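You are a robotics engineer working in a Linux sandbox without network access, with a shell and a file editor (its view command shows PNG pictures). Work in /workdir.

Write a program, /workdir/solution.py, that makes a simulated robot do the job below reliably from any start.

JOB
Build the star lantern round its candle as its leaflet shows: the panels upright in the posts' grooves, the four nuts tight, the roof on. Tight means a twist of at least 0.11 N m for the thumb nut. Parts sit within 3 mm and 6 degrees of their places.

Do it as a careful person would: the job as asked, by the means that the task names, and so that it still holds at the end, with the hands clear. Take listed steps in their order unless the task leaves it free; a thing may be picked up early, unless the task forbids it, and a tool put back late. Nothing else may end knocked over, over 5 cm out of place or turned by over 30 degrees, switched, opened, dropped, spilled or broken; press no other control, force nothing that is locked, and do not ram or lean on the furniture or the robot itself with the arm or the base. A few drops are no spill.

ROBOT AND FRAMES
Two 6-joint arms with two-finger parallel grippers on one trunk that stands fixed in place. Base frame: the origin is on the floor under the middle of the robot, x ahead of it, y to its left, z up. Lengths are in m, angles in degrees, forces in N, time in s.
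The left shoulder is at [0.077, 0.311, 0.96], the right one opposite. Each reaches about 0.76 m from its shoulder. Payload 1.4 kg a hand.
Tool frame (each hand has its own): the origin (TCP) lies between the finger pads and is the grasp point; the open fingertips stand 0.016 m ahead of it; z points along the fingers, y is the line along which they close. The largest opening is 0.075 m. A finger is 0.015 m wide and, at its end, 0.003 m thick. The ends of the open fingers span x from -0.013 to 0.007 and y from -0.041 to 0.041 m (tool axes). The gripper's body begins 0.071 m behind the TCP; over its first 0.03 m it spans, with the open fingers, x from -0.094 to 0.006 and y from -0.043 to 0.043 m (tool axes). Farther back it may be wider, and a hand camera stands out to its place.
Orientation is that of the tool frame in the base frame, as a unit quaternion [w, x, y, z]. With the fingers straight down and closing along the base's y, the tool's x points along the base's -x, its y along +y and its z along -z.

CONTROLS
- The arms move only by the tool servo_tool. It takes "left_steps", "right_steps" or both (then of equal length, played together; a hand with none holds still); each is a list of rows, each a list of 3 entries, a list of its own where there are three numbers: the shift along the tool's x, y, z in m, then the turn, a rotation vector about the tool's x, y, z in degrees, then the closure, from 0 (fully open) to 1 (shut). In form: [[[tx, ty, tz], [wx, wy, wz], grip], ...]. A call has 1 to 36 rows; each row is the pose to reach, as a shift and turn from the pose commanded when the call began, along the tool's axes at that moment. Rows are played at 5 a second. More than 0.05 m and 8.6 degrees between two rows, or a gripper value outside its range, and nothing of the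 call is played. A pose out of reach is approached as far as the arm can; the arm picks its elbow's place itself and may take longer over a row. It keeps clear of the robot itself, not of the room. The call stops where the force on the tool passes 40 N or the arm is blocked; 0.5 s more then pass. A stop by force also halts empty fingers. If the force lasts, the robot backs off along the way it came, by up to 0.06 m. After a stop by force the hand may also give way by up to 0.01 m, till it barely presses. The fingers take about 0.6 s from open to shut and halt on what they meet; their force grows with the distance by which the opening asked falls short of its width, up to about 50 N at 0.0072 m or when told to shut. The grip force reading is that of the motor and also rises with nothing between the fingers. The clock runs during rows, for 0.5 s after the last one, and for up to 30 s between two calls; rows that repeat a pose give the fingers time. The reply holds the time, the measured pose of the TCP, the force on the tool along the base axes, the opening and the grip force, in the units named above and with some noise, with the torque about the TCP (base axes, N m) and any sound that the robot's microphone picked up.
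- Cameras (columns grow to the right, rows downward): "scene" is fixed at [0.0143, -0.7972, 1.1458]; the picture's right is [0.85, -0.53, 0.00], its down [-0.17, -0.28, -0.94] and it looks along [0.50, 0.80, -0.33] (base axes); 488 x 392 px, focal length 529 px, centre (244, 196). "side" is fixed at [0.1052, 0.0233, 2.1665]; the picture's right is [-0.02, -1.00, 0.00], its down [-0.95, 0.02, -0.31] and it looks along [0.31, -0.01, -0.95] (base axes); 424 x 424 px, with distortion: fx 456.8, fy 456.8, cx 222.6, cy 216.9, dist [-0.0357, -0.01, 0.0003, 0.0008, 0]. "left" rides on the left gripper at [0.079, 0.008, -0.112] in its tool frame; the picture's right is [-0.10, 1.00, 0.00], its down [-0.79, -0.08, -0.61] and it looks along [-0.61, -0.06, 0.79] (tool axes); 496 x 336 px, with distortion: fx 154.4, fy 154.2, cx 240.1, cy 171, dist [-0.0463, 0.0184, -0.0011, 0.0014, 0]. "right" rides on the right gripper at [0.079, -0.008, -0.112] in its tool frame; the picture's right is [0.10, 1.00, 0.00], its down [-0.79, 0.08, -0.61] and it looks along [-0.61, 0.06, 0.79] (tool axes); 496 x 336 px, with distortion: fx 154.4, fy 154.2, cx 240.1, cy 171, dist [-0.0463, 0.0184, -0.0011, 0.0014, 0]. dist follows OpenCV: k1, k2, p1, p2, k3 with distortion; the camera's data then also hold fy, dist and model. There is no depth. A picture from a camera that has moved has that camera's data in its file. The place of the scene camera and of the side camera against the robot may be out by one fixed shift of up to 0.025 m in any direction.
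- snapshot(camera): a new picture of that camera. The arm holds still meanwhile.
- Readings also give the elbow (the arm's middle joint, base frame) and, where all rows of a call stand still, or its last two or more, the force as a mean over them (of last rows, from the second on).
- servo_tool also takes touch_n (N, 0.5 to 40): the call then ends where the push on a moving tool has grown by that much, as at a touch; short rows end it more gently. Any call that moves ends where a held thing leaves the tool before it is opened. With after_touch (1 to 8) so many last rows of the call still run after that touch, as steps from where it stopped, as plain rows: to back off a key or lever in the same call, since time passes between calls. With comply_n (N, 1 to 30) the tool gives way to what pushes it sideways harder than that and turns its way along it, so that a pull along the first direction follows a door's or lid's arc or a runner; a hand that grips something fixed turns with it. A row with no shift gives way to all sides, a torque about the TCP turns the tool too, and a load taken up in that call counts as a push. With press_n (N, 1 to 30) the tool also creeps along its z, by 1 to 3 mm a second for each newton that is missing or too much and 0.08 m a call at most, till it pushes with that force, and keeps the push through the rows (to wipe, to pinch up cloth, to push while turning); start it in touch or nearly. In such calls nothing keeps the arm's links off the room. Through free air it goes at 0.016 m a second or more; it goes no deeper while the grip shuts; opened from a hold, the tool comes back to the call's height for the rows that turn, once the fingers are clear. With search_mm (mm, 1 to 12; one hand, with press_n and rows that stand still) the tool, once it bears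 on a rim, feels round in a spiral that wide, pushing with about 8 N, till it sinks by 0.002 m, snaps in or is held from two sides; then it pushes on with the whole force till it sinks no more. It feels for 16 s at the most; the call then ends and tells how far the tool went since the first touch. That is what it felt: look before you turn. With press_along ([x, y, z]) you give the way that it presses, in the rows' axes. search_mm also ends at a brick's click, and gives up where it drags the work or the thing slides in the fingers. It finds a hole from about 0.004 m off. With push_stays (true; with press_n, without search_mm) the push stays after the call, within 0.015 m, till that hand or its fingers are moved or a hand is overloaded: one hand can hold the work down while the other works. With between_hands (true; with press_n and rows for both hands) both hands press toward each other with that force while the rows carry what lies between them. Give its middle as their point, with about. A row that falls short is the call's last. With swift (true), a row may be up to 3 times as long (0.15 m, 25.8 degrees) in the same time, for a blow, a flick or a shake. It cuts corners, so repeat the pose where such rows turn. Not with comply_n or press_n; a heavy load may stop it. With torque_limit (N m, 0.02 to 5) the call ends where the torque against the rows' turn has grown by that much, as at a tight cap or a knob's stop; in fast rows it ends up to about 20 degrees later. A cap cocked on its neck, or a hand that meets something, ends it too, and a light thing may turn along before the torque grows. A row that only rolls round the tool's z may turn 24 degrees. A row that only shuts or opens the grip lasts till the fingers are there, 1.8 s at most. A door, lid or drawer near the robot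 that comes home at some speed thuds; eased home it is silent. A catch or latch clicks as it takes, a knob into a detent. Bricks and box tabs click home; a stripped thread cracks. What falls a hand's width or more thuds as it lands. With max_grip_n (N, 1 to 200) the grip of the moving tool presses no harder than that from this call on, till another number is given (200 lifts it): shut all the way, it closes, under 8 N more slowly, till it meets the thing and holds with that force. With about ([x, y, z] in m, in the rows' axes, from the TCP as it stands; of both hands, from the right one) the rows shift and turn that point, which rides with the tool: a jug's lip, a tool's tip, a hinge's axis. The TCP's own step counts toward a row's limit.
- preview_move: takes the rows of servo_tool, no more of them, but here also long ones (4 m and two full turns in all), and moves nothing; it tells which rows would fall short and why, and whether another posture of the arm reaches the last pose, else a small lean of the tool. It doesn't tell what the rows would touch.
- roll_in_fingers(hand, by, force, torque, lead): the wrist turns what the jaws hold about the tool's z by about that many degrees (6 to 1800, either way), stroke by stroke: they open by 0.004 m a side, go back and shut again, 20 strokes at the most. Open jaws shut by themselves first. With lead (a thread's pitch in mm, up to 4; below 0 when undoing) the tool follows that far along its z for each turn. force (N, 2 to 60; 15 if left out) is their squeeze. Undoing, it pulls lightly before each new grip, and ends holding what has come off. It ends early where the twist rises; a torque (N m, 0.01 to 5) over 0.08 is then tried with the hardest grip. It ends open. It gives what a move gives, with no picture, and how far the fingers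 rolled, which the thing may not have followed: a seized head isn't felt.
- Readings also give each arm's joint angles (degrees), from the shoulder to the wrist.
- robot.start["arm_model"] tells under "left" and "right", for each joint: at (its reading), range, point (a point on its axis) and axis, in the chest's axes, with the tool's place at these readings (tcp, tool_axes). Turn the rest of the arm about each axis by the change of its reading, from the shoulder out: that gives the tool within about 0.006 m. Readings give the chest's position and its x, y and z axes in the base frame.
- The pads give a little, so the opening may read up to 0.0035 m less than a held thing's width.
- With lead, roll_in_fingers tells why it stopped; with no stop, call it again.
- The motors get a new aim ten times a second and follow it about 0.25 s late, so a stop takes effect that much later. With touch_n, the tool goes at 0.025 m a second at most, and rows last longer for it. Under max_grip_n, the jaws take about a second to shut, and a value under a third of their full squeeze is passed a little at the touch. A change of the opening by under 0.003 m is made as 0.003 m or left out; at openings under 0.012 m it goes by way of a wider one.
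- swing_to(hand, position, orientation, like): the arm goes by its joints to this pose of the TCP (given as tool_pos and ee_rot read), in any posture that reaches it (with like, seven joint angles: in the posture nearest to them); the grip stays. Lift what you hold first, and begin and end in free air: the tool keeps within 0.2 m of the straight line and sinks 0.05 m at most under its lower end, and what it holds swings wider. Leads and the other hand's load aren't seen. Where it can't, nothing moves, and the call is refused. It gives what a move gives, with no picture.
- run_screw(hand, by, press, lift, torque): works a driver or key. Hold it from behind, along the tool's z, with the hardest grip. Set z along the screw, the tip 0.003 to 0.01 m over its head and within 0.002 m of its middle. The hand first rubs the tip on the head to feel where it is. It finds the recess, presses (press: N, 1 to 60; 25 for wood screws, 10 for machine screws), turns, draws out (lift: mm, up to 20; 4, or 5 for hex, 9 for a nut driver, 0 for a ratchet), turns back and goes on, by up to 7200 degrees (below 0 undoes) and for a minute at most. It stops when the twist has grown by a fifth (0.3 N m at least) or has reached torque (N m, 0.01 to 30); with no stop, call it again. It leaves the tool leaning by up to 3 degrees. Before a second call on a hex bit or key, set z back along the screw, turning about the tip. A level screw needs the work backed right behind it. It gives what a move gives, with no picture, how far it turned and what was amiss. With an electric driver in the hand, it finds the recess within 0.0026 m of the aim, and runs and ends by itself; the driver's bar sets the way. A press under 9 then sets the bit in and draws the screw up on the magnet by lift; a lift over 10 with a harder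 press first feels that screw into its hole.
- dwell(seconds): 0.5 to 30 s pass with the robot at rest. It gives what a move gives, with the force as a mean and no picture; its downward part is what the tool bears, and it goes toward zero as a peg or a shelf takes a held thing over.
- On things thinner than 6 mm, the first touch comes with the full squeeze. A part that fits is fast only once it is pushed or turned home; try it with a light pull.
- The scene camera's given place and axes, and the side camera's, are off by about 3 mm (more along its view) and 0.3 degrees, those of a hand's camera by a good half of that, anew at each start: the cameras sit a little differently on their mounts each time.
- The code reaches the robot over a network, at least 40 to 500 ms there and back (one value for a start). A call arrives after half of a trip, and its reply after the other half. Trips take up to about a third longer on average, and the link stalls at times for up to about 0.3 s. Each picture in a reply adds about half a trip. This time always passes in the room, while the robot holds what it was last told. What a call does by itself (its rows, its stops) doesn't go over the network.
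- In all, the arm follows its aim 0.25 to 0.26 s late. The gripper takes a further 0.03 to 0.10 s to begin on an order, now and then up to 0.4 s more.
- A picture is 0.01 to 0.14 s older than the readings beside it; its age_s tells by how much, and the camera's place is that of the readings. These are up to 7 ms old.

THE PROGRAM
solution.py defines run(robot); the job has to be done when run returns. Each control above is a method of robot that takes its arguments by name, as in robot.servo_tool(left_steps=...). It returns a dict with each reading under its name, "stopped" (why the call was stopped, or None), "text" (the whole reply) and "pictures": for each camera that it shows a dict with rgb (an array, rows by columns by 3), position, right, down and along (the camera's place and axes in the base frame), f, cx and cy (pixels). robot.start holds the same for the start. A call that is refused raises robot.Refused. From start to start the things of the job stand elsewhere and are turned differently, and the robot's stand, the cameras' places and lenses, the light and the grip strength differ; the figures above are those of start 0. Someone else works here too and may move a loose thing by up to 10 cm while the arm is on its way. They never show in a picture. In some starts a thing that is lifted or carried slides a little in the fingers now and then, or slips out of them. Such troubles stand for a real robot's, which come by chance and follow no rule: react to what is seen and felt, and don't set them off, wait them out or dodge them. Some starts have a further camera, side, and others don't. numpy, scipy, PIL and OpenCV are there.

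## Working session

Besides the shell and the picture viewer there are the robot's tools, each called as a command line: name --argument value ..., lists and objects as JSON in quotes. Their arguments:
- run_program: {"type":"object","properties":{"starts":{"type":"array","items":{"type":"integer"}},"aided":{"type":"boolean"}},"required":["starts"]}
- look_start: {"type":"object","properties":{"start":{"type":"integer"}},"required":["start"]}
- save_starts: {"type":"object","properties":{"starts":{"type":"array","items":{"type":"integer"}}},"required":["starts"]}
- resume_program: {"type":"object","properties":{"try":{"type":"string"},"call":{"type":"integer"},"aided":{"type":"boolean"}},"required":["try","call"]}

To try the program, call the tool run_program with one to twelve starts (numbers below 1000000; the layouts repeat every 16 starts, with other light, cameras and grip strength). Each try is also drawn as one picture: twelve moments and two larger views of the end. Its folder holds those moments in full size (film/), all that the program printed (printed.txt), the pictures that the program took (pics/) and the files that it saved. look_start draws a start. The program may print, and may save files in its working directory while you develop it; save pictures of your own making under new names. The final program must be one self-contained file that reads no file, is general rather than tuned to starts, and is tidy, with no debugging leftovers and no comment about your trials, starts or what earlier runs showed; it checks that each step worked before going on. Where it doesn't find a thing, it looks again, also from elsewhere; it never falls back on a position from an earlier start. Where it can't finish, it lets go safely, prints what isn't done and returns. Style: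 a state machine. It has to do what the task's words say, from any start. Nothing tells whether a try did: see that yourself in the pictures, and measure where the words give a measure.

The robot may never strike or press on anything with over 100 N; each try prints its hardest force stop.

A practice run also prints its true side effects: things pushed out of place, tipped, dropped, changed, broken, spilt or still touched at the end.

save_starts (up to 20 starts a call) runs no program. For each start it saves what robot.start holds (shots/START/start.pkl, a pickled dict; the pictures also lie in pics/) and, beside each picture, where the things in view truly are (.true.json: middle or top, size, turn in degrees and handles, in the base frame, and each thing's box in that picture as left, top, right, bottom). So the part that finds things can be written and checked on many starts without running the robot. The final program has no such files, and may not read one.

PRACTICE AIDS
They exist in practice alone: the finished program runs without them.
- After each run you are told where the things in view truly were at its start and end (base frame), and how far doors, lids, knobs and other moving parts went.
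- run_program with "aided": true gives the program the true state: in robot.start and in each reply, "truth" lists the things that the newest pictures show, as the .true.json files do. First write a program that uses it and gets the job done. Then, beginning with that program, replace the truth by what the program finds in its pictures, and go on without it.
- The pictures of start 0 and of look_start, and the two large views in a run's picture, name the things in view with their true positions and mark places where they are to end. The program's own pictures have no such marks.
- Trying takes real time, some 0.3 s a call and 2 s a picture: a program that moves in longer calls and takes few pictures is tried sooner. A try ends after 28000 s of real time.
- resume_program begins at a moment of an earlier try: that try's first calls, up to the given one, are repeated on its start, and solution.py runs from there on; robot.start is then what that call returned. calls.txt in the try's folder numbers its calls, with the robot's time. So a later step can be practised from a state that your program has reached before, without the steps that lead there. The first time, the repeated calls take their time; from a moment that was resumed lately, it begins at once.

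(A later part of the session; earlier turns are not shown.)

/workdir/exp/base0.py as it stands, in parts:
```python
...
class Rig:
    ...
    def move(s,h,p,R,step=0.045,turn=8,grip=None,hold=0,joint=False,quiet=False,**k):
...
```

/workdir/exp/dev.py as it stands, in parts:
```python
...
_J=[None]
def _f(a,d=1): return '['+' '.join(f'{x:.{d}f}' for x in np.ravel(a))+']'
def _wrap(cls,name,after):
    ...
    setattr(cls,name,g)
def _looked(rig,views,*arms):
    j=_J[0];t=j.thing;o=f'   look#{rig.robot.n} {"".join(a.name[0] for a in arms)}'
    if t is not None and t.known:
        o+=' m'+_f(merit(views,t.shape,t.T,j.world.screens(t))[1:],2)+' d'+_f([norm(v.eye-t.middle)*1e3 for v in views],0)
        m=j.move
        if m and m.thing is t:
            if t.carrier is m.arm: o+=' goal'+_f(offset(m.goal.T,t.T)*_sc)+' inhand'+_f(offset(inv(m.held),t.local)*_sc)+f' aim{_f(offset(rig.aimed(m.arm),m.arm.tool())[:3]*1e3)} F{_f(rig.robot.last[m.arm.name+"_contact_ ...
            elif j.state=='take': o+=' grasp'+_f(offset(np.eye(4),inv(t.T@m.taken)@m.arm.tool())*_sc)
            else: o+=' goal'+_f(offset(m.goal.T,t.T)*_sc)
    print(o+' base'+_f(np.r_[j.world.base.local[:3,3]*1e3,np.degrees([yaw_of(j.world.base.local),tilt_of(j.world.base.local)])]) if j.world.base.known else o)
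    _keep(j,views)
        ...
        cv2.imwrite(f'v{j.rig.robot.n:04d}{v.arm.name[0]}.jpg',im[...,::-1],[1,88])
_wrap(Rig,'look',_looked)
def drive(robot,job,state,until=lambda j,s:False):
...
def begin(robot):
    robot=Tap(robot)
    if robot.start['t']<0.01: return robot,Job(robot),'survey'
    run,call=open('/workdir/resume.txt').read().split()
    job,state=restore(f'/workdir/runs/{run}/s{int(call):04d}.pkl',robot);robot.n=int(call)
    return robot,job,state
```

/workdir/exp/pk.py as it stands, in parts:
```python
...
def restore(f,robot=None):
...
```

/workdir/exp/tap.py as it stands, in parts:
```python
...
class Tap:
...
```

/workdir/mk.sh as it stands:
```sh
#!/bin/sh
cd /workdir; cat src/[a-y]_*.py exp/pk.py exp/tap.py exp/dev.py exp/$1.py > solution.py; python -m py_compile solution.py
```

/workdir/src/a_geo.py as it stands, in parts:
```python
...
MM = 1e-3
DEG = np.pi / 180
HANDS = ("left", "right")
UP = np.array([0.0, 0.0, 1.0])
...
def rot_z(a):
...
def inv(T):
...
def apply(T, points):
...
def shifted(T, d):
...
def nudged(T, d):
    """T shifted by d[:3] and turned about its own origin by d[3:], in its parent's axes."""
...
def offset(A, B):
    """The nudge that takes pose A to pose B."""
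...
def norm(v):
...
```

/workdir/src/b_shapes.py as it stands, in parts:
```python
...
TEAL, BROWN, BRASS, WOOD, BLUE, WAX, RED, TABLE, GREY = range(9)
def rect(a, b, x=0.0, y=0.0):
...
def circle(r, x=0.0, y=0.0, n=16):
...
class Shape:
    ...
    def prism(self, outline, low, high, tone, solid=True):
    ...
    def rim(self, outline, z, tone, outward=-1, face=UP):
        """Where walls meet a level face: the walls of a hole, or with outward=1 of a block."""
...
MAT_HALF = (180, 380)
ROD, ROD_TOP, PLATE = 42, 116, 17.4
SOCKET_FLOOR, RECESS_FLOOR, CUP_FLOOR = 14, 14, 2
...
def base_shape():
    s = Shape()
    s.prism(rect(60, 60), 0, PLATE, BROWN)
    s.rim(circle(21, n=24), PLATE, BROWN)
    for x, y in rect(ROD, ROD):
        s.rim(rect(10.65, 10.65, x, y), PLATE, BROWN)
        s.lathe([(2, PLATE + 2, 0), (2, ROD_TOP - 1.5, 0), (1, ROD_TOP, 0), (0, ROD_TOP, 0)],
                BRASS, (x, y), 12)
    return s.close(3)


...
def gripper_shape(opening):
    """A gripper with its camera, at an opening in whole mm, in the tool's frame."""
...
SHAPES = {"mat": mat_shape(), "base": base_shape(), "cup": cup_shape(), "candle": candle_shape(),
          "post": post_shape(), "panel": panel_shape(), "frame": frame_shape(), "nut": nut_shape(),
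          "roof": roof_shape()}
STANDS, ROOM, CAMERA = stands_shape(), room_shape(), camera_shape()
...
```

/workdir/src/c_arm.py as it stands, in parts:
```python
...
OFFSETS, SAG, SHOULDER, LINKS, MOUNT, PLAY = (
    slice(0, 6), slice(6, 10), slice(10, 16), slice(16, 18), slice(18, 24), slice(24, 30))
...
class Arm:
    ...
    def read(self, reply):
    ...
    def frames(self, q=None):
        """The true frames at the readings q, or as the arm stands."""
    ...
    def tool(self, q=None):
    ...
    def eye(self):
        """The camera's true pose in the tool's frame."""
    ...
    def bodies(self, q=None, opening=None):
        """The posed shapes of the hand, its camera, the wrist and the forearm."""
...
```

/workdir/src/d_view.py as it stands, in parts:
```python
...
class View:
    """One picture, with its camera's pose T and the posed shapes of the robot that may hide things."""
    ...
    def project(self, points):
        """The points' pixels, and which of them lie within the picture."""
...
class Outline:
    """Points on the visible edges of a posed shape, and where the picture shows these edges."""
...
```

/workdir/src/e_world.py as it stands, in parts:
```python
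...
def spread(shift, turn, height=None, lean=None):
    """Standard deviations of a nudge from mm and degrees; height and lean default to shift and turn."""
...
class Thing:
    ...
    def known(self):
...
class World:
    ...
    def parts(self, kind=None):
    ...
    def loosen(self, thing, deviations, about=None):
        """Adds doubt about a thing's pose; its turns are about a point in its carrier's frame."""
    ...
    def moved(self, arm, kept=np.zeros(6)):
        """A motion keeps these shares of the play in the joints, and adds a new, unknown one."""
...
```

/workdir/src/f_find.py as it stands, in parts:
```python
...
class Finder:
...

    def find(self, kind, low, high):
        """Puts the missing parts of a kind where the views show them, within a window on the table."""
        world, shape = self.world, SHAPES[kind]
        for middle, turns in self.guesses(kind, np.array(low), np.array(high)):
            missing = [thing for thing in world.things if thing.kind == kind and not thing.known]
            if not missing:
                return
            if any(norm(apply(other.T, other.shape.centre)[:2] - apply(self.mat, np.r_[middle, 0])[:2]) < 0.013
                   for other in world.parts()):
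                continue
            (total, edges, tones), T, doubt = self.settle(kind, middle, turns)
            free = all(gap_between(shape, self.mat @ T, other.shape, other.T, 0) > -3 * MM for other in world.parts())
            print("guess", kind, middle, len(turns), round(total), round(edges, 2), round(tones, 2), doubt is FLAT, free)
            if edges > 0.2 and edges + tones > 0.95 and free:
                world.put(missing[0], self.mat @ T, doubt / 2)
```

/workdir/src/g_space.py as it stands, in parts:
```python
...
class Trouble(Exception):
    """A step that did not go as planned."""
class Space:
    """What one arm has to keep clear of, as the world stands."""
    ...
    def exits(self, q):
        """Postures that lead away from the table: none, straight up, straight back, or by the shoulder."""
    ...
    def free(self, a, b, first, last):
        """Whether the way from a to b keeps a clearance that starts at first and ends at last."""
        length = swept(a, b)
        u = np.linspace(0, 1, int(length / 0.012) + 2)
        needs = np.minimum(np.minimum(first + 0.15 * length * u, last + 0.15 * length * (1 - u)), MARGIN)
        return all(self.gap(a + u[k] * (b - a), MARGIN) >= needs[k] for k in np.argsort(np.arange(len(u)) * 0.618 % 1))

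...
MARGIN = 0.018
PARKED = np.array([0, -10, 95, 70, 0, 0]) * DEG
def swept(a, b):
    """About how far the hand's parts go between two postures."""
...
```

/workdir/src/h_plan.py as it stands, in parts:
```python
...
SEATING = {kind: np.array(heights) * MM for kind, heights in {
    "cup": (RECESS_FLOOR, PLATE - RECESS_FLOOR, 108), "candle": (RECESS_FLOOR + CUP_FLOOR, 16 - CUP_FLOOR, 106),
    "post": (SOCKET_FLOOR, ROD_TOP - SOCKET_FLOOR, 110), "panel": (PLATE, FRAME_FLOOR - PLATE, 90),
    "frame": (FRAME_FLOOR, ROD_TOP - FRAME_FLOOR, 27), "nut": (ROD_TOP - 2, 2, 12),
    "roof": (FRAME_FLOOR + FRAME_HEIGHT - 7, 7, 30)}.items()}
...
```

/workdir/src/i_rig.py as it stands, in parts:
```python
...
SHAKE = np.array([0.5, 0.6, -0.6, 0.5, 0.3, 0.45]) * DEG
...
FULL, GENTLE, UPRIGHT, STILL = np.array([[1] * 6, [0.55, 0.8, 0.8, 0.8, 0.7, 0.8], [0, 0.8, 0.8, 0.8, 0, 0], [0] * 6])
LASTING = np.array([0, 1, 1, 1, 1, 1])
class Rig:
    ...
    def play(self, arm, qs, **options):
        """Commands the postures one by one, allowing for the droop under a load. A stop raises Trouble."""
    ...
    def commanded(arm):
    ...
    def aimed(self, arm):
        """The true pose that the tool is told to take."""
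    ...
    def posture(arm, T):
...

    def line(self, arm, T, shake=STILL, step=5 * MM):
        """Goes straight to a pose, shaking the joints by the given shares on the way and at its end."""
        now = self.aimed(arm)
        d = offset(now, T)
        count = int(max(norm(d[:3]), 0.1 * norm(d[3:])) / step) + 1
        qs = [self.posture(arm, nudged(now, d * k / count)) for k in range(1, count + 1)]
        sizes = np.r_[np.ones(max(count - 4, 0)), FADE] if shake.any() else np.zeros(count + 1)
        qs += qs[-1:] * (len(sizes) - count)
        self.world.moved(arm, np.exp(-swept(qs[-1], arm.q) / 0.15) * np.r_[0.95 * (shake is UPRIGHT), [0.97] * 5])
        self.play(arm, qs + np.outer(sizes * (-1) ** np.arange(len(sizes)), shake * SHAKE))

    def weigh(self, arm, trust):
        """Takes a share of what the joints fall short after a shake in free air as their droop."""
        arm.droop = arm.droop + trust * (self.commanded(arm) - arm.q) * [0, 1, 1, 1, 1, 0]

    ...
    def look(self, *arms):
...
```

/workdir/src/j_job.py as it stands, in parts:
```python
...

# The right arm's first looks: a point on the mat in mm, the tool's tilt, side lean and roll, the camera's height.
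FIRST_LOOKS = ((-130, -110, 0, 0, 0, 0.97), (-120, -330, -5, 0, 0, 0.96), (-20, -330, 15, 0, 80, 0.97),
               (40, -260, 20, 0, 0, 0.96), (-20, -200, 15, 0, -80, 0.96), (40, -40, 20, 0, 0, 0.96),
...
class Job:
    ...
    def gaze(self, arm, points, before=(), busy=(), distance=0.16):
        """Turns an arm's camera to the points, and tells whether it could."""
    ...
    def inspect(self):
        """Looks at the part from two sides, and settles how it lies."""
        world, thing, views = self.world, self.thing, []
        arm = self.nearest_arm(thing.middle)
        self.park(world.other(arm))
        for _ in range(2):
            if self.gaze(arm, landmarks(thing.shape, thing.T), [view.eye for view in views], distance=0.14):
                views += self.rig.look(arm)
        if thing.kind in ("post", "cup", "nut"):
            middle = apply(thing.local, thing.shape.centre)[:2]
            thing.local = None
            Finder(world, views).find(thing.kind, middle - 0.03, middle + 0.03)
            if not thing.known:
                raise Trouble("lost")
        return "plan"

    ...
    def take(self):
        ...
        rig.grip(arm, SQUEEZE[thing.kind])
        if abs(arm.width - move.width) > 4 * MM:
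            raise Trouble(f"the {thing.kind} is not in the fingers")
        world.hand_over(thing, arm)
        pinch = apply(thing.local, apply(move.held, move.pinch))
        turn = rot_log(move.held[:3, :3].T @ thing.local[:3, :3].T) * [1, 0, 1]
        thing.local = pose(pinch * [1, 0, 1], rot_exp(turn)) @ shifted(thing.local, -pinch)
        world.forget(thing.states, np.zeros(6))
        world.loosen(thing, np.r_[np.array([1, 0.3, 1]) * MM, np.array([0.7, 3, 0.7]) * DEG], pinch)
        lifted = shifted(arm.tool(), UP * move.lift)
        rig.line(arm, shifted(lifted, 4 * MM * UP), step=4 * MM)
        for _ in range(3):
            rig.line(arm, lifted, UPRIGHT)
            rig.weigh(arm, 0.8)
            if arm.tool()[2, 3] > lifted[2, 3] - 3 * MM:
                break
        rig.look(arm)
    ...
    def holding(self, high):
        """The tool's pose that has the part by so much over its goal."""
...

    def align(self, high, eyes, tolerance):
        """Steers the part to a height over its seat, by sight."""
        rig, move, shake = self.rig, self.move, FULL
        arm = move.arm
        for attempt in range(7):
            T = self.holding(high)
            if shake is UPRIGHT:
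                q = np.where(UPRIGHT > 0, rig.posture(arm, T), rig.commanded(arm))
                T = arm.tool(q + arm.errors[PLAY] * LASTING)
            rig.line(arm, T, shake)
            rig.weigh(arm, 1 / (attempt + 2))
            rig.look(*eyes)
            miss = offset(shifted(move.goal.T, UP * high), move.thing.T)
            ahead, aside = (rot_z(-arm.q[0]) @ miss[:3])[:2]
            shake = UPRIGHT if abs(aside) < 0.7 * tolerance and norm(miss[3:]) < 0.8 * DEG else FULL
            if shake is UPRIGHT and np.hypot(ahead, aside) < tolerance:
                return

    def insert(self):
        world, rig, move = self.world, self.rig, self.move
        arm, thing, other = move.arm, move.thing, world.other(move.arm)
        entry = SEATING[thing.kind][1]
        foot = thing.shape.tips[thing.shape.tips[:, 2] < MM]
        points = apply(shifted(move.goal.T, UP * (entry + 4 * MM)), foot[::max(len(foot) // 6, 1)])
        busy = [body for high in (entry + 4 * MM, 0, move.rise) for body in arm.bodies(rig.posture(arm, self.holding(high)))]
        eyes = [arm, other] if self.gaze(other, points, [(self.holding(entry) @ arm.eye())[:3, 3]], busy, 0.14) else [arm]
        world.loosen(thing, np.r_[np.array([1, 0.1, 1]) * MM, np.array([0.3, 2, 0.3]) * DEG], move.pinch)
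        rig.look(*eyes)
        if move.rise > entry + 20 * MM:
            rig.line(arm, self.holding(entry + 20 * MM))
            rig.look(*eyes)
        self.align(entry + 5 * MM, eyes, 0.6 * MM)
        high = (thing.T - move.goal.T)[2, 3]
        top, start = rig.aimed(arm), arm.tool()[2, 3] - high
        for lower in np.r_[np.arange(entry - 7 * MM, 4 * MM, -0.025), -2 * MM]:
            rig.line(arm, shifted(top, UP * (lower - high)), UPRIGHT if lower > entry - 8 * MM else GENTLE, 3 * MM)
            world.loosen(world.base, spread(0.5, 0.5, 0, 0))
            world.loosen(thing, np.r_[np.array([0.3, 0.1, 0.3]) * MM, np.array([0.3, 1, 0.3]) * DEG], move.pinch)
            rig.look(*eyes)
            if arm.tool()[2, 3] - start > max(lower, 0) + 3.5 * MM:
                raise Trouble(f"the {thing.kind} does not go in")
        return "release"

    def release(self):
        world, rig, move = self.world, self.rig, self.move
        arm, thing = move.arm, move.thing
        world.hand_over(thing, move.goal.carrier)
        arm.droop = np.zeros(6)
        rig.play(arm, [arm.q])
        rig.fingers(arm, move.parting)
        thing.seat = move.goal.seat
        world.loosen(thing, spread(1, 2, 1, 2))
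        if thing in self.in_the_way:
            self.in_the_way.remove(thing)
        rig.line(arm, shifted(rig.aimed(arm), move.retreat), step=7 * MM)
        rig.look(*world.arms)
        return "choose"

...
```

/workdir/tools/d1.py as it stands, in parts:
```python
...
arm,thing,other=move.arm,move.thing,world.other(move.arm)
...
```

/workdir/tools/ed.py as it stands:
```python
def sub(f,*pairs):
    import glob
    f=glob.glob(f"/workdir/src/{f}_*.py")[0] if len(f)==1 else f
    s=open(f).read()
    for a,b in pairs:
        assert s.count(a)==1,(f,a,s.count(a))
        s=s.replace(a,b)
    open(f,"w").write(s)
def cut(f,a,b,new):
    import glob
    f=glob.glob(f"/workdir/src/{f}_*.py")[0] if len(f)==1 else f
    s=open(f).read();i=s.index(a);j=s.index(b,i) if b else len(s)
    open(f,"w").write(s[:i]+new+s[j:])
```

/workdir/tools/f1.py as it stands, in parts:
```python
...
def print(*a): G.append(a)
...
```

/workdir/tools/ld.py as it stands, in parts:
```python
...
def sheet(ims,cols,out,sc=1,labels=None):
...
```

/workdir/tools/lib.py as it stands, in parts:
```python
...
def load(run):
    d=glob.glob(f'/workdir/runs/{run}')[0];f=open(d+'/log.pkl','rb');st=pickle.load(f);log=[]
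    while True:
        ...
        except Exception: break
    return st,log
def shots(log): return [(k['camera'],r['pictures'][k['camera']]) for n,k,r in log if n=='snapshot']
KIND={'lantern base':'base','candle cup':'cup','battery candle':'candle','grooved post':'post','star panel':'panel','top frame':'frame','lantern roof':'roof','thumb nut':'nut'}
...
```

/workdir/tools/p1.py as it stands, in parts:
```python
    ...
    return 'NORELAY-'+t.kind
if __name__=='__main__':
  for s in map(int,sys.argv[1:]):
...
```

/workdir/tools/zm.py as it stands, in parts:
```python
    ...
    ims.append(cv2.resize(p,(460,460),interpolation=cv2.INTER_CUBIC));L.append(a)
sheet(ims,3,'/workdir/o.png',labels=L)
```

```bash
cd /workdir && export OMP_NUM_THREADS=1 OPENBLAS_NUM_THREADS=1 && python - <<'E'
exec(open('tools/ed.py').read())
sub('i',('''    def weigh(self''','''    def stir(self, arm, T, radius, rows=26):
        """Comes down to a pose in small circles and twists, so that a part finds its way into an opening."""
        now, k = self.aimed(arm), np.arange(1, rows + 1)[:, None]
        size = np.minimum(np.minimum(k / 3, (rows - k) / 6), 1)
        circles = size * radius * np.c_[np.cos(k * 0.9), np.sin(k * 0.9), np.zeros((rows, 3)), 22 * np.sin(k * 0.62)]
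        way = np.minimum(k / (rows - 6), 1) * offset(now, T)
        qs = [self.posture(arm, nudged(now, d)) for d in way + circles]
        self.world.moved(arm, 0.97 * LASTING)
        self.play(arm, qs + 0.8 * size * (-1) ** k * GENTLE * SHAKE)

    def weigh(self'''))
cut('j','        high = (thing.T - move.goal.T)[2, 3]\n','    def release','''        high = (thing.T - move.goal.T)[2, 3]
        seated, level = shifted(rig.aimed(arm), -UP * high), arm.tool()[2, 3] - high
        for lower in np.r_[np.arange(entry - 7 * MM, 6 * MM, -0.03), -2 * MM]:
            rig.line(arm, shifted(seated, UP * lower), UPRIGHT if lower > entry - 8 * MM else GENTLE, 3 * MM)
            for radius in (1.2 * MM, 1.8 * MM, 2.4 * MM, None):
                high = arm.tool()[2, 3] - level
                if high < (lower + 3.5 * MM if lower > 0 else 1.5 * MM):
                    break
                if radius is None:
                    raise Trouble(f"the {thing.kind} does not go in")
                rig.line(arm, shifted(seated, UP * (high + 2 * MM)), UPRIGHT)
                rig.stir(arm, shifted(seated, UP * max(high - 7 * MM, -2.5 * MM)), radius)
                rig.line(arm, shifted(seated, UP * lower), UPRIGHT, 3 * MM)
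        world.loosen(world.base, spread(1, 1, 0, 0))
        world.loosen(thing, SLIP, move.pinch)
        rig.look(*eyes)
        return "release"

''')
sub('j',("        world.loosen(thing, np.r_[np.array([1, 0.1, 1]) * MM, np.array([0.3, 2, 0.3]) * DEG], move.pinch)\n","        world.loosen(thing, SLIP, move.pinch)\n"),
("np.r_[np.array([1, 0.3, 1]) * MM, np.array([0.7, 3, 0.7]) * DEG], pinch)","np.r_[np.array([1, 0.3, 1]) * MM, np.array([0.3, 3, 0.2]) * DEG], pinch)"),
("\n# The right arm's first looks","SLIP = np.r_[np.array([1, 0.05, 1]) * MM, np.array([0.1, 2, 0.05]) * DEG]\n\n# The right arm's first looks"))
sub('f',("    def find(self, kind, low, high):","    def find(self, kind, low, high, needed=0.95):"),("edges + tones > 0.95 and free","edges + tones > needed and free"))
sub('j',("middle - 0.03, middle + 0.03)","middle - 0.02, middle + 0.02, 0.7)"))
sub('b',("ROD, ROD_TOP, PLATE = 42, 116, 17.4","ROD, ROD_TOP, PLATE = 42, 116, 18"),("    s.prism(rect(60, 60), 0, PLATE, BROWN)\n    s.rim(circle(21, n=24), PLATE, BROWN)","    s.prism(rect(60, 60), 0, PLATE - 0.6, BROWN)\n    s.rim(circle(21, n=24), PLATE - 0.4, BROWN)"),("s.rim(rect(10.65, 10.65, x, y), PLATE, BROWN)","s.rim(rect(10.65, 10.65, x, y), PLATE - 0.4, BROWN)"))
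E
cat >> exp/dev.py <<'E'
def _moved(rig,r,arm,T,*a,**k):
    j=_J[0]
    if j.state in('insert','screw','tighten') and j.move.thing.carrier is arm: print(f'   move#{rig.robot.n} {[x if np.ndim(x)==0 else x[0] for x in a]} goal{_f(offset(j.move.goal.T,j.move.thing.T)*_sc)} aim{_f(offset(rig.aimed(arm),arm.tool())[:3]*1e3)} F{_f(rig.robot.last[arm.name+"_contact_force"],0)}')
_wrap(Rig,'line',_moved);_wrap(Rig,'stir',_moved)
E
cat > exp/r1.py <<'E'
def run(robot):
    robot,job,state=begin(robot)
    drive(robot,job,state,lambda j,s:s=='inspect' and sum(t.seat is not None for t in j.world.parts('panel'))==2)
E
./mk.sh r1; echo 011_start25 160 > resume.txt
```

```text
(no output)
```

resume_program --try "011_start25" --call 160 --aided true

```text
start 25: the program ran to its end; ended at 907 s after 189 calls; force stops 0; side effects: lantern pane0 is still touched; picture: runs/012_start25/film.png
truly, at the start (base frame, m): lantern base middle [0.498, -0.019, 0.807], turned 95.0 degrees; candle cup middle [0.385, -0.02, 0.757], turned -132.0 degrees; battery candle middle [0.438, 0.251, 0.769], turned 114.0 degrees; grooved post middle [0.514, 0.154, 0.791], turned -91.0 degrees; star panel middle [0.515, 0.264, 0.793], turned -91.0 degrees; grooved post middle [0.513, 0.094, 0.791], turned -1.0 degrees; star panel middle [0.557, 0.263, 0.793], turned -91.0 degrees; grooved post middle [0.589, 0.153, 0.791], turned -91.0 degrees; star panel middle [0.599, 0.263, 0.793], turned -91.0 degrees; grooved post middle [0.588, 0.093, 0.791], turned 179.0 degrees; star panel middle [0.641, 0.262, 0.793], turned -91.0 degrees; top frame middle [0.594, -0.327, 0.762], turned -91.0 degrees; lantern roof middle [0.538, -0.2, 0.771], turned -101.0 degrees; thumb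 nut middle [0.386, -0.326, 0.757], turned -59.0 degrees; thumb nut middle [0.453, -0.156, 0.757], turned 114.0 degrees; thumb nut middle [0.553, 0.091, 0.757], turned -18.0 degrees
truly, at the end (base frame, m): lantern base middle [0.408, 0.096, 0.807], turned 89.0 degrees; candle cup middle [0.408, 0.096, 0.771], turned -117.0 degrees; battery candle middle [0.408, 0.096, 0.786], turned -87.0 degrees; grooved post middle [0.367, 0.138, 0.805], turned -90.0 degrees; star panel middle [0.514, 0.265, 0.811], turned -90.0 degrees; grooved post middle [0.365, 0.054, 0.805], turned -1.0 degrees; star panel middle [0.557, 0.263, 0.793], turned -91.0 degrees; grooved post middle [0.451, 0.137, 0.805], turned 179.0 degrees; star panel middle [0.599, 0.263, 0.793], turned -91.0 degrees; grooved post middle [0.449, 0.053, 0.805], turned 89.0 degrees; star panel middle [0.641, 0.262, 0.793], turned -91.0 degrees; top frame middle [0.594, -0.327, 0.762], turned -91.0 degrees; lantern roof middle [0.538, -0.2, 0.771], turned -101.0 degrees; thumb nut middle [0.386, -0.326, 0.757], turned -59.0 degrees; thumb nut middle [0.453, -0.156, 0.757], turned 114.0 degrees; thumb nut middle [0.553, 0.09, 0.757], turned -18.0 degrees
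```

```bash
cd /workdir && grep -v guess runs/012_start25/out.txt | sed 's/ base\[.*//' | cut -c1-190 | awk '/^#/ || /move#/ || !/look#/ {print; next} {l=$0} NR>95 {print}' | cut -c1-190 | tail -95
```

```text
#179 t=461 r=197 release post
#184 t=467 r=216 choose post
#184 t=467 r=216 inspect post
#190 t=491 r=250 plan post
#190 t=491 r=251 take post left seat=0 at[515 87 792] tilt0 yaw-2 tool 12/12 slant0 open32
#199 t=512 r=300 carry post
#200 t=519 r=318 insert post
   move#204 [np.float64(1.0)] goal[-0.9 -0.4 105.9 -0.1 0.3 0.0] aim[-0.5 -0.3 -1.1] F[-2 2 -1]
   move#207 [np.float64(1.0)] goal[-0.7 -1.2 107.1 -0.2 0.1 -0.0] aim[-0.6 -0.9 0.1] F[4 -4 2]
   move#210 [np.float64(1.0)] goal[0.2 0.6 105.9 0.0 0.1 0.2] aim[0.3 0.5 -1.1] F[2 -2 3]
   move#213 [np.float64(1.0)] goal[-0.4 -0.6 107.1 -0.0 0.1 0.1] aim[-0.3 -0.5 0.1] F[-1 2 -2]
   move#216 [np.float64(0.0), 0.003] goal[1.1 -0.2 101.4 -0.3 -0.5 0.3] aim[0.5 0.3 6.4] F[-1 0 1]
   move#217 [np.float64(0.0)] goal[0.3 -0.2 103.8 -0.0 -0.0 0.2] aim[0.2 -0.1 0.5] F[-1 0 -0]
   move#218 [0.0012] goal[0.1 -0.1 94.5 0.2 -0.0 0.4] aim[0.1 -0.2 0.1] F[-2 2 -2]
   move#219 [np.float64(0.0), 0.003] goal[-0.1 -0.0 94.9 0.2 -0.0 0.2] aim[-0.1 -0.2 -0.1] F[-2 1 -1]
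   move#220 [np.float64(0.55), 0.003] goal[0.3 0.3 65.4 0.2 -0.2 0.1] aim[0.0 0.1 0.4] F[-2 1 -0]
   move#221 [np.float64(0.55), 0.003] goal[0.5 -0.9 36.4 -0.1 -0.2 0.1] aim[0.3 -0.6 1.4] F[1 0 0]
   move#222 [np.float64(0.55), 0.003] goal[0.7 -0.8 3.9 -0.1 -0.3 0.0] aim[0.3 -0.5 5.9] F[0 -0 3]
   move#223 [np.float64(0.0)] goal[0.0 -0.4 5.4 -0.0 0.0 0.0] aim[0.1 -0.3 -0.4] F[-1 1 -1]
   move#224 [0.0012] goal[0.4 -0.5 0.1 -0.0 -0.2 0.3] aim[0.3 -0.3 2.7] F[-0 0 1]
   move#225 [np.float64(0.0), 0.003] goal[0.6 -0.1 0.1 0.1 -0.2 0.2] aim[0.4 -0.1 2.1] F[-1 1 1]
#227 t=592 r=576 release post
#232 t=597 r=595 choose post
#232 t=597 r=595 inspect post
#238 t=620 r=630 plan post
#238 t=620 r=630 take post left seat=2 at[591 147 792] tilt0 yaw-89 tool 24/24 slant0 open32
#247 t=641 r=675 carry post
#248 t=649 r=693 insert post
   move#252 [np.float64(1.0)] goal[-0.2 0.1 107.2 -0.0 0.0 -0.1] aim[-0.1 0.1 0.2] F[-1 0 -0]
   move#255 [np.float64(1.0)] goal[0.3 0.7 106.5 0.1 -0.3 -0.1] aim[-0.1 0.6 -0.6] F[-1 0 0]
   move#258 [np.float64(0.0), 0.003] goal[0.4 0.0 95.8 0.1 -0.3 -0.2] aim[-0.1 -0.3 0.5] F[-2 1 0]
   move#259 [np.float64(0.55), 0.003] goal[0.3 0.3 66.3 0.0 -0.4 0.1] aim[-0.2 0.2 0.9] F[1 0 1]
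   move#260 [np.float64(0.55), 0.003] goal[-0.4 0.3 35.7 0.0 -0.2 0.0] aim[-0.7 0.1 0.4] F[-0 1 -2]
   move#261 [np.float64(0.55), 0.003] goal[0.0 -0.3 3.7 0.0 -0.4 0.1] aim[-0.5 -0.5 5.4] F[-0 -0 3]
   move#262 [np.float64(0.0)] goal[-0.2 0.6 5.3 0.2 -0.2 0.1] aim[-0.4 0.2 -0.7] F[2 -0 -0]
   move#263 [0.0012] goal[-0.0 -0.4 3.2 -0.3 -0.1 0.3] aim[-0.2 -0.2 5.4] F[-2 0 3]
   move#264 [np.float64(0.0), 0.003] goal[0.1 -0.4 3.3 -0.2 -0.4 0.3] aim[-0.4 -0.2 5.0] F[-1 1 1]
   move#265 [np.float64(0.0)] goal[-0.8 0.6 4.7 -0.2 -0.1 0.3] aim[-0.9 0.7 -0.9] F[-1 0 -1]
   move#266 [0.0018000000000000002] goal[-0.6 -0.1 -0.6 -0.1 -0.1 0.3] aim[-0.8 -0.1 1.6] F[-2 -1 0]
   move#267 [np.float64(0.0), 0.003] goal[-0.2 0.1 -0.6 -0.0 -0.1 0.0] aim[-0.4 0.0 1.2] F[-1 0 -1]
#269 t=711 r=914 release post
#274 t=717 r=932 choose post
#274 t=717 r=932 inspect post
#280 t=737 r=961 plan post
#280 t=737 r=961 take post left seat=1 at[589 86 792] tilt0 yaw180 tool 30/30 slant0 open32
#290 t=761 r=1020 carry post
#291 t=770 r=1046 insert post
   move#295 [np.float64(1.0)] goal[0.9 -0.8 110.0 -0.2 -0.2 0.1] aim[0.7 -0.4 2.9] F[-0 1 0]
   move#298 [np.float64(1.0)] goal[-0.6 0.0 107.5 -0.1 0.1 0.2] aim[-0.5 0.2 0.5] F[2 -1 1]
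   move#301 [np.float64(1.0)] goal[1.0 -0.6 109.0 -0.1 -0.2 -0.1] aim[0.9 -0.4 1.9] F[-2 0 -1]
   look#303 lr m[0.50 0.77] d[156 176] goal[1.1 -1.5 109.2 -0.2 -0.2 -0.1] inhand[-0.1 0.4 0.5 -0.4 -0.6 -0.1] aim[0.8 -1.1 1.7] F[-2 0 -1] gap19.8
   move#304 [np.float64(1.0)] goal[0.3 -0.3 106.9 -0.0 -0.0 0.1] aim[0.3 -0.3 -0.1] F[2 -1 -0]
   look#306 lr m[0.46 0.78] d[156 176] goal[0.2 -1.1 107.0 -0.1 0.0 0.1] inhand[-0.1 0.4 0.5 -0.4 -0.6 -0.2] aim[0.2 -0.9 0.0] F[2 -1 -0] gap19.8
   move#307 [np.float64(1.0)] goal[-0.2 -0.4 107.9 -0.0 -0.0 0.1] aim[-0.2 -0.3 0.9] F[-1 1 -1]
   look#309 lr m[0.47 0.77] d[156 176] goal[-0.2 -1.4 107.9 -0.1 0.0 0.0] inhand[-0.1 0.4 0.5 -0.4 -0.6 -0.2] aim[-0.2 -1.2 0.7] F[-1 1 -1] gap19.8
   move#310 [np.float64(1.0)] goal[-0.3 -0.7 107.5 -0.0 -0.0 0.0] aim[-0.3 -0.6 0.5] F[1 -1 1]
   look#312 lr m[0.47 0.77] d[156 176] goal[-0.0 -1.3 107.4 -0.1 -0.0 -0.0] inhand[-0.1 0.4 0.5 -0.4 -0.6 -0.2] aim[-0.1 -1.1 0.3] F[1 -1 1] gap19.8
   move#313 [np.float64(1.0)] goal[-0.4 -0.8 106.0 -0.0 -0.0 0.1] aim[-0.4 -0.7 -1.1] F[1 -0 -0]
   look#315 lr m[0.45 0.78] d[156 176] goal[-0.7 -1.1 106.3 -0.0 -0.0 0.0] inhand[-0.2 0.4 0.6 -0.4 -0.7 -0.2] aim[-0.8 -1.0 -0.7] F[1 -0 -0] gap19.8
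   move#316 [np.float64(0.0), 0.003] goal[0.1 -1.3 101.5 -0.3 -0.4 0.1] aim[-0.5 -0.7 5.7] F[-3 1 0]
   move#317 [np.float64(0.0)] goal[-0.8 -0.9 105.2 -0.1 0.1 0.0] aim[-0.7 -0.7 1.0] F[-3 1 -1]
   move#318 [0.0012] goal[0.1 -0.2 93.6 0.2 0.1 0.3] aim[0.1 -0.3 -1.5] F[-0 -0 -1]
   move#319 [np.float64(0.0), 0.003] goal[-0.4 -0.0 94.2 0.2 0.1 0.2] aim[-0.4 -0.2 -1.5] F[2 -1 1]
   move#320 [np.float64(0.55), 0.003] goal[-0.1 -0.1 67.0 0.2 -0.2 0.0] aim[-0.3 -0.2 1.3] F[-2 1 -1]
   move#321 [np.float64(0.55), 0.003] goal[-0.2 -0.5 37.3 0.0 -0.1 0.2] aim[-0.4 -0.4 1.5] F[-2 1 -1]
   move#322 [np.float64(0.55), 0.003] goal[0.8 -0.4 3.3 -0.1 -0.2 0.3] aim[0.5 -0.2 4.5] F[-1 1 1]
   move#323 [np.float64(0.0)] goal[-0.5 0.8 5.3 0.2 0.0 0.1] aim[-0.5 0.7 -0.6] F[-1 0 -0]
   move#324 [0.0012] goal[0.3 -0.1 0.0 0.1 -0.0 0.2] aim[0.2 -0.1 1.8] F[-4 2 -0]
   move#325 [np.float64(0.0), 0.003] goal[0.5 -0.1 0.6 0.0 -0.3 0.3] aim[0.1 0.0 1.9] F[-2 1 0]
   look#327 lr m[0.50 0.73] d[156 228] goal[0.5 -0.8 0.3 0.2 -0.3 0.2] inhand[-0.4 0.4 0.9 -0.4 -0.4 -0.2] aim[0.5 -0.0 1.9] F[-2 1 0] gap19.8
#327 t=856 r=1339 release post
   look#332 lr m[0.52 0.77] d[180 229] goal[0.5 -0.4 -0.7 0.3 -0.1 0.2]
#332 t=862 r=1359 choose post
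#332 t=862 r=1359 inspect panel
   look#335 l m[0.36 0.79] d[140]
   look#338 l m[0.53 0.80] d[164]
#338 t=882 r=1385 plan panel
#338 t=882 r=1386 take panel left seat=3 at[520 259 795] tilt2 yaw91 tool 2/0 slant0 open16
   look#341 l m[0.33 0.78] d[211] grasp[-0.2 -1.0 -45.4 0.4 0.1 -0.4]
   look#343 l m[0.26 0.80] d[169] grasp[0.5 1.4 1.7 -0.4 0.0 -0.3]
   look#345 l m[0.28 0.79] d[169] grasp[0.2 0.4 1.1 -0.1 -0.1 -0.3]
   look#349 l m[0.45 0.91] d[169] goal[148.8 166.2 4.4 -2.9 0.5 -179.3] inhand[0.9 -0.2 -0.6 0.1 0.4 -0.0] aim[0.1 0.1 0.1] F[-2 0 -1] gap3.3
#349 t=906 r=1435 carry panel
Traceback (most recent call last):
  File "solution.py", line 1955, in drive
    try: state=job.step(state) if hasattr(job,'step') else getattr(job,state)()
                                                           ~~~~~~~~~~~~~~~~~~^^
  File "solution.py", line 1784, in carry
    self.reach(move.arm, self.holding(move.rise), [self.holding(0)])
    ~~~~~~~~~~^^^^^^^^^^^^^^^^^^^^^^^^^^^^^^^^^^^^^^^^^^^^^^^^^^^^^^
  File "solution.py", line 1654, in reach
    raise Trouble("there is no free way")
<run_path>.Trouble: there is no free way

end 349 carry
```

```bash
cd /workdir && export OMP_NUM_THREADS=1 OPENBLAS_NUM_THREADS=1
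ls runs/012_start25/*.pkl | tail -3; head -3 runs/012_start25/calls.txt; tail -2 runs/012_start25/calls.txt; cat > tools/d3.py <<'E'
exec(open('/workdir/tools/lib.py').read())
job,state=restore(f'/workdir/runs/{sys.argv[1]}/s{int(sys.argv[2]):04d}.pkl')
world,rig,move=job.world,job.rig,job.move;arm=move.arm
world.other(arm).q=PARKED
S=Space(world,arm);end=rig.posture(arm,job.holding(move.rise))
for q in (arm.q,end):
    gap=S.gap(q,MARGIN)-1.5*MM;print('q',np.degrees(q),gap)
    for p in S.exits(q):
        own=S.gap(p,MARGIN)-1.5*MM;print(np.degrees(p-q).round(0),round(swept(p,q),3),round(own,4),S.free(q,p,gap,own),[round(S.gap(q+u*(p-q),MARGIN)*1e3,1) for u in np.linspace(0,1,9)])
E
python tools/d3.py 012_start25 349
```

```text
runs/012_start25/s0332.pkl
runs/012_start25/s0338.pkl
runs/012_start25/s0349.pkl
1 4.2 s servo_tool
2 6.5 s servo_tool
3 6.7 s snapshot
348 906.2 s servo_tool
349 906.5 s snapshot
q [ -0.535  48.964  64.343  69.644  -2.982 -86.834] 0.003271243992986885
[0. 0. 0. 0. 0. 0.] 0.0 0.0033 True [np.float64(4.8), np.float64(4.8), np.float64(4.8), np.float64(4.8), np.float64(4.8), np.float64(4.8), np.float64(4.8), np.float64(4.8), np.float64(4.8)]
[ 0. -7.  0.  3.  0.  0.] 0.057 0.0165 True [np.float64(4.8), np.float64(11.2), np.float64(18.0), np.float64(18.0), np.float64(18.0), np.float64(18.0), np.float64(18.0), np.float64(18.0), np.float64(18.0)]
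[ 0. -1. -7.  8.  0.  0.] 0.065 0.0165 True [np.float64(4.8), np.float64(9.7), np.float64(14.4), np.float64(18.0), np.float64(18.0), np.float64(18.0), np.float64(18.0), np.float64(18.0), np.float64(18.0)]
[ -0.  -1. -10.  11.   0.  -0.] 0.091 0.0165 True [np.float64(4.8), np.float64(11.0), np.float64(16.6), np.float64(18.0), np.float64(18.0), np.float64(18.0), np.float64(18.0), np.float64(18.0), np.float64(18.0)]
[  0. -14.   0.   6.   0.   0.] 0.113 0.0165 True [np.float64(4.8), np.float64(18.0), np.float64(18.0), np.float64(18.0), np.float64(18.0), np.float64(18.0), np.float64(18.0), np.float64(18.0), np.float64(18.0)]
[  0. -24.   0.  10.   0.   0.] 0.194 0.0165 True [np.float64(4.8), np.float64(18.0), np.float64(18.0), np.float64(18.0), np.float64(18.0), np.float64(18.0), np.float64(18.0), np.float64(18.0), np.float64(18.0)]
q [-39.495  28.403  78.536  73.537  -1.528  54.814] 0.002198926604672359
[0. 0. 0. 0. 0. 0.] 0.0 0.0022 True [np.float64(3.7), np.float64(3.7), np.float64(3.7), np.float64(3.7), np.float64(3.7), np.float64(3.7), np.float64(3.7), np.float64(3.7), np.float64(3.7)]
[ 0. -7.  0.  3.  0.  0.] 0.057 0.0165 False [np.float64(3.7), np.float64(3.4), np.float64(3.4), np.float64(7.2), np.float64(12.4), np.float64(17.6), np.float64(18.0), np.float64(18.0), np.float64(18.0)]
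[ 0.  0. -9.  9.  0.  0.] 0.08 0.0165 False [np.float64(3.7), np.float64(3.8), np.float64(3.9), np.float64(6.2), np.float64(11.3), np.float64(16.3), np.float64(18.0), np.float64(18.0), np.float64(18.0)]
[  0.   1. -12.  12.   0.   0.] 0.102 0.0165 False [np.float64(3.7), np.float64(3.8), np.float64(4.8), np.float64(10.0), np.float64(16.3), np.float64(18.0), np.float64(18.0), np.float64(18.0), np.float64(18.0)]
[  0. -14.   0.   6.   0.   0.] 0.113 0.0165 False [np.float64(3.7), np.float64(3.4), np.float64(12.4), np.float64(18.0), np.float64(18.0), np.float64(18.0), np.float64(18.0), np.float64(18.0), np.float64(18.0)]
[  0. -24.   0.  10.   0.   0.] 0.194 0.0165 False [np.float64(3.7), np.float64(9.4), np.float64(18.0), np.float64(18.0), np.float64(18.0), np.float64(18.0), np.float64(18.0), np.float64(18.0), np.float64(18.0)]
```

```bash
cd /workdir && export OMP_NUM_THREADS=1 OPENBLAS_NUM_THREADS=1 && python - <<'E'
exec(open('tools/ed.py').read())
sub('h',('FRAME_FLOOR - PLATE, 90)','FRAME_FLOOR - PLATE, 108)'))
sub('g',("needs = np.minimum(np.minimum(first + 0.15 * length * u, last + 0.15 * length * (1 - u)), MARGIN)",
"grown = 0.15 * np.maximum(length * u - 0.02, 0)\n        needs = np.minimum(np.minimum(first + grown, last + grown[::-1]), MARGIN)"))
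sub('i',("def line(self, arm, T, shake=STILL, step=5 * MM):","def line(self, arm, T, shake=STILL, step=5 * MM, fade=True):"),
("if shake.any() else np.zeros(count + 1)","if fade and shake.any() else np.r_[np.ones(count), 0]"))
cut('j','    def align(self','    def release','''    def align(self, high, eyes, tolerance):
        """Steers the part to a height over its seat, by sight."""
        rig, move, shake = self.rig, self.move, FULL
        arm = move.arm
        for attempt in range(5):
            T = self.holding(high)
            if shake is UPRIGHT:
                q = np.where(UPRIGHT > 0, rig.posture(arm, T), rig.commanded(arm))
                T = arm.tool(q + arm.errors[PLAY] * LASTING)
            rig.line(arm, T, shake)
            rig.weigh(arm, 1 / (attempt + 2))
            rig.look(*eyes)
            miss = offset(shifted(move.goal.T, UP * high), move.thing.T)
            ahead, aside = (rot_z(-arm.q[0]) @ miss[:3])[:2]
            shake = UPRIGHT if abs(aside) < 0.8 * tolerance and norm(miss[3:]) < 0.8 * DEG else FULL
            if shake is UPRIGHT and np.hypot(ahead, aside) < tolerance * (1 + attempt / 4):
                return

    def observers(self):
        """Brings the free hand's camera to the mouth of the seat. Returns the arms that see it."""
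        move, other = self.move, self.world.other(self.move.arm)
        entry, foot = SEATING[move.thing.kind][1], move.thing.shape.tips[move.thing.shape.tips[:, 2] < 2 * MM]
        points = apply(shifted(move.goal.T, UP * (entry + 4 * MM)), foot[::max(len(foot) // 6, 1)])
        busy = [body for high in (entry + 4 * MM, 0, move.rise)
                for body in move.arm.bodies(self.rig.posture(move.arm, self.holding(high)))]
        own = (self.holding(entry) @ move.arm.eye())[:3, 3]
        return [move.arm] + [other] * self.gaze(other, points, [own], busy, 0.14)

    def insert(self):
        world, rig, move = self.world, self.rig, self.move
        arm, thing, eyes = move.arm, move.thing, self.observers()
        entry = SEATING[thing.kind][1]
        world.loosen(thing, SLIP, move.pinch)
        rig.look(*eyes)
        if move.rise > entry + 30 * MM:
            rig.line(arm, self.holding(entry + 20 * MM), step=7 * MM)
            rig.look(*eyes)
        self.align(entry + 4 * MM, eyes, 0.6 * MM if thing.kind in ("panel", "nut") else 0.9 * MM)
        seated, level = self.holding(0), arm.tool()[2, 3] - (thing.T - move.goal.T)[2, 3]

        def sink(low, radii, slack):
            for radius in radii:
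                high = arm.tool()[2, 3] - level
                if radius is None:
                    rig.line(arm, shifted(seated, UP * low), GENTLE, 4 * MM, fade=low < 0)
                elif radius == 0:
                    rig.line(arm, shifted(rig.aimed(arm), UP * (low - high)), UPRIGHT)
                else:
                    if high - (rig.aimed(arm) - seated)[2, 3] > 2 * MM:
                        rig.line(arm, shifted(seated, UP * (high + 3 * MM)))
                    rig.stir(arm, shifted(seated, UP * max(low, high - 9 * MM)), radius * MM)
                if arm.tool()[2, 3] - level < max(low, 0) + slack:
                    return
            raise Trouble(f"the {thing.kind} does not go in")

        if entry > 6 * MM:
            sink(entry - 6 * MM, (0, 0.8, 1.2, 1.6, 2.2) if thing.kind == "panel" else (1.0, 1.5, 2.2), 3.3 * MM)
            for low in np.linspace(entry - 6 * MM, 7 * MM, int(max(entry - 14 * MM, 0) / 0.035 + 1.99))[1:]:
                sink(low, (None, 1.2), 7 * MM)
        sink(-2.5 * MM, (1.2, 1.6, 2.2, 1.6) if thing.kind in ("post", "cup", "nut") else (None, 1.2, 2.0), 1.5 * MM)
        world.loosen(world.base, spread(1, 1, 0, 0))
        world.loosen(thing, SLIP, move.pinch)
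        rig.look(*eyes)
        return "screw" if thing.kind == "nut" else "release"

''')
s=open('exp/dev.py').read()
a=s.index('def _looked');b=s.index("_wrap(Rig,'look'")
s=s[:a]+'''_poses=open('poses.pkl','wb')
def _looked(rig,views,*arms):
    j=_J[0];t=j.thing;w=j.world;o=f'   look#{rig.robot.n} {"".join(a.name[0] for a in arms)}'
    if t is not None and t.known:
        m=j.move
        if m and m.thing is t:
            if t.carrier is m.arm: o+=' goal'+_f(offset(m.goal.T,t.T)*_sc)+' in'+_f(offset(inv(m.held),t.local)*_sc)+f' gap{m.arm.opening*1e3:.1f}'
            elif j.state=='take': o+=' grasp'+_f(offset(np.eye(4),inv(t.T@m.taken)@m.arm.tool())*_sc)
            else: o+=' goal'+_f(offset(m.goal.T,t.T)*_sc)
    print(o)
    for k,v in enumerate(views):
        _pickle.dump((rig.robot.n-len(views)+k+1,v.arm.name,v.T,[(x.kind,x.T) for x in w.things if x.known],[(a.frames(),a.opening) for a in w.arms],j.state,w.things.index(t) if t else None,[x.known for x in w.things]),_poses);_poses.flush()
'''+s[b:]
s=s.replace("{[x if np.ndim(x)==0 else x[0] for x in a]}","{_f([x*1e3 if np.ndim(x)==0 else x[0] for x in a[:1]])}").replace("goal{_f(offset(j.move.goal.T,j.move.thing.T)*_sc)}","{_f(offset(j.move.goal.T,j.move.thing.T)[:3]*1e3)}")
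s=s.replace("robot=Tap(robot)\n    if","robot=Tap(robot)\n    if").replace("robot.n=int(call)","robot.n=int(call);open('first.txt','w').write(call)")
open('exp/dev.py','w').write(s)
E
cat > tools/sh.py <<'E'
# sh.py run cols half scale calls... : pictures with overlays, cropped round the current thing (half=0: whole); n or n:x,y ; suffix r = raw
exec(open('/workdir/tools/lib.py').read())
def stream(f):
    f=open(f,'rb')
    while True:
        try: yield pickle.load(f)
        except Exception: return
def looks(run,want=None):
    d=f'/workdir/runs/{run}';n0=int(open(d+'/first.txt').read()) if os.path.exists(d+'/first.txt') else 0
    P={e[0]:e for e in stream(d+'/poses.pkl')}
    for n,e in enumerate(stream(d+'/log.pkl')):
        if n and e[0]=='snapshot' and (want is None or n+n0 in want):
            v=View(e[2]['pictures'][e[1]['camera']]);p=P.get(n+n0)
            if not p: yield n+n0,v,[],None,None;continue
            _,name,v.T,things,arms,state,cur,known=p;k=HANDS.index(name);v.name=name
            v.screens=[(gripper_shape(round(o/MM)),F[6],1.5*MM) for F,o in arms]+[(CAMERA,arms[1-k][0][6],3*MM)]
            yield n+n0,v,things,(sum(known[:cur]) if cur is not None and known[cur] else None),state
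def others(things,i): return [(SHAPES[k],T,.2*MM) for j,(k,T) in enumerate(things) if j and j!=i]+[(STANDS,things[0][1],0)]
if __name__=='__main__':
    run,cols,half,sc=sys.argv[1],int(sys.argv[2]),int(sys.argv[3]),float(sys.argv[4]);ims=[]
    A=[(int(a.split(':')[0].rstrip('r')),a) for a in sys.argv[5:]];L={e[0]:e for e in looks(run,{n for n,_ in A})}
    for n,a in A:
        _,v,things,cur,state=L[n];im=cv2.resize(v.rgb,None,fx=sc,fy=sc,interpolation=cv2.INTER_CUBIC if sc>1 else cv2.INTER_AREA)
        for i,(k,T) in enumerate(things if 'r' not in a else []):
            o=Outline(v,SHAPES[k],T,v.screens+others(things,i),1.5)
            if len(o):
                for uv,d,s in zip(o.uv,o.shift,o.strength):
                    cv2.circle(im,tuple(np.round(((uv+.5)*sc-.5)*16).astype(int)),9 if sc>1.5 else 4,(0,255,255) if abs(d)<.7 and s>.1 else (255,0,255),-1,cv2.LINE_AA,4)
        if half:
            c=np.array(list(map(int,a.split(':')[1].split(',')))) if ':' in a else v.project(apply(things[cur][1],SHAPES[things[cur][0]].centre*[1,1,.5]))[0] if cur is not None else v.size/2
            h=int(half*sc);x,y=np.clip((c*sc).astype(int),h,np.array(im.shape[1::-1])-h);im=im[y-h:y+h,x-h:x+h]
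        ims.append(im)
    sheet(ims,cols,'/workdir/o.png',labels=[a for _,a in A])
E
cat > exp/r1.py <<'E'
def run(robot):
    robot,job,state=begin(robot);job.move.rise=.108
    drive(robot,job,state,lambda j,s:s=='screw')
E
./mk.sh r1; echo 012_start25 349 > resume.txt
```

```text
(no output)
```

resume_program --try "012_start25" --call 349

```text
start 25: the program ran to its end; ended at 1274 s after 157 calls; force stops 0; side effects: lantern pane3 is still touched; picture: runs/013_start25/film.png
truly, at the start (base frame, m): lantern base middle [0.498, -0.019, 0.807], turned 95.0 degrees; candle cup middle [0.385, -0.02, 0.757], turned -132.0 degrees; battery candle middle [0.438, 0.251, 0.769], turned 114.0 degrees; grooved post middle [0.514, 0.154, 0.791], turned -91.0 degrees; star panel middle [0.515, 0.264, 0.793], turned -91.0 degrees; grooved post middle [0.513, 0.094, 0.791], turned -1.0 degrees; star panel middle [0.557, 0.263, 0.793], turned -91.0 degrees; grooved post middle [0.589, 0.153, 0.791], turned -91.0 degrees; star panel middle [0.599, 0.263, 0.793], turned -91.0 degrees; grooved post middle [0.588, 0.093, 0.791], turned 179.0 degrees; star panel middle [0.641, 0.262, 0.793], turned -91.0 degrees; top frame middle [0.594, -0.327, 0.762], turned -91.0 degrees; lantern roof middle [0.538, -0.2, 0.771], turned -101.0 degrees; thumb nut middle [0.386, -0.326, 0.757], turned -59.0 degrees; thumb nut middle [0.453, -0.156, 0.757], turned 114.0 degrees; thumb nut middle [0.553, 0.091, 0.757], turned -18.0 degrees
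truly, at the end (base frame, m): lantern base middle [0.392, 0.097, 0.807], turned 91.0 degrees; candle cup middle [0.392, 0.097, 0.771], turned -115.0 degrees; battery candle middle [0.392, 0.097, 0.786], turned -86.0 degrees; grooved post middle [0.35, 0.139, 0.805], turned -89.0 degrees; star panel middle [0.35, 0.096, 0.807], turned 91.0 degrees; grooved post middle [0.351, 0.055, 0.805], turned -1.0 degrees; star panel middle [0.392, 0.139, 0.807], turned 0.0 degrees; grooved post middle [0.434, 0.139, 0.805], turned -179.0 degrees; star panel middle [0.393, 0.055, 0.807], turned 1.0 degrees; grooved post middle [0.435, 0.056, 0.805], turned 91.0 degrees; star panel middle [0.453, 0.093, 0.808], turned -91.0 degrees; top frame middle [0.591, -0.32, 0.762], turned -89.0 degrees; lantern roof middle [0.532, -0.194, 0.771], turned -99.0 degrees; thumb nut middle [0.383, -0.325, 0.757], turned -57.0 degrees; thumb nut middle [0.445, -0.153, 0.757], turned 116.0 degrees; thumb nut middle [0.537, 0.097, 0.757], turned -16.0 degrees
```

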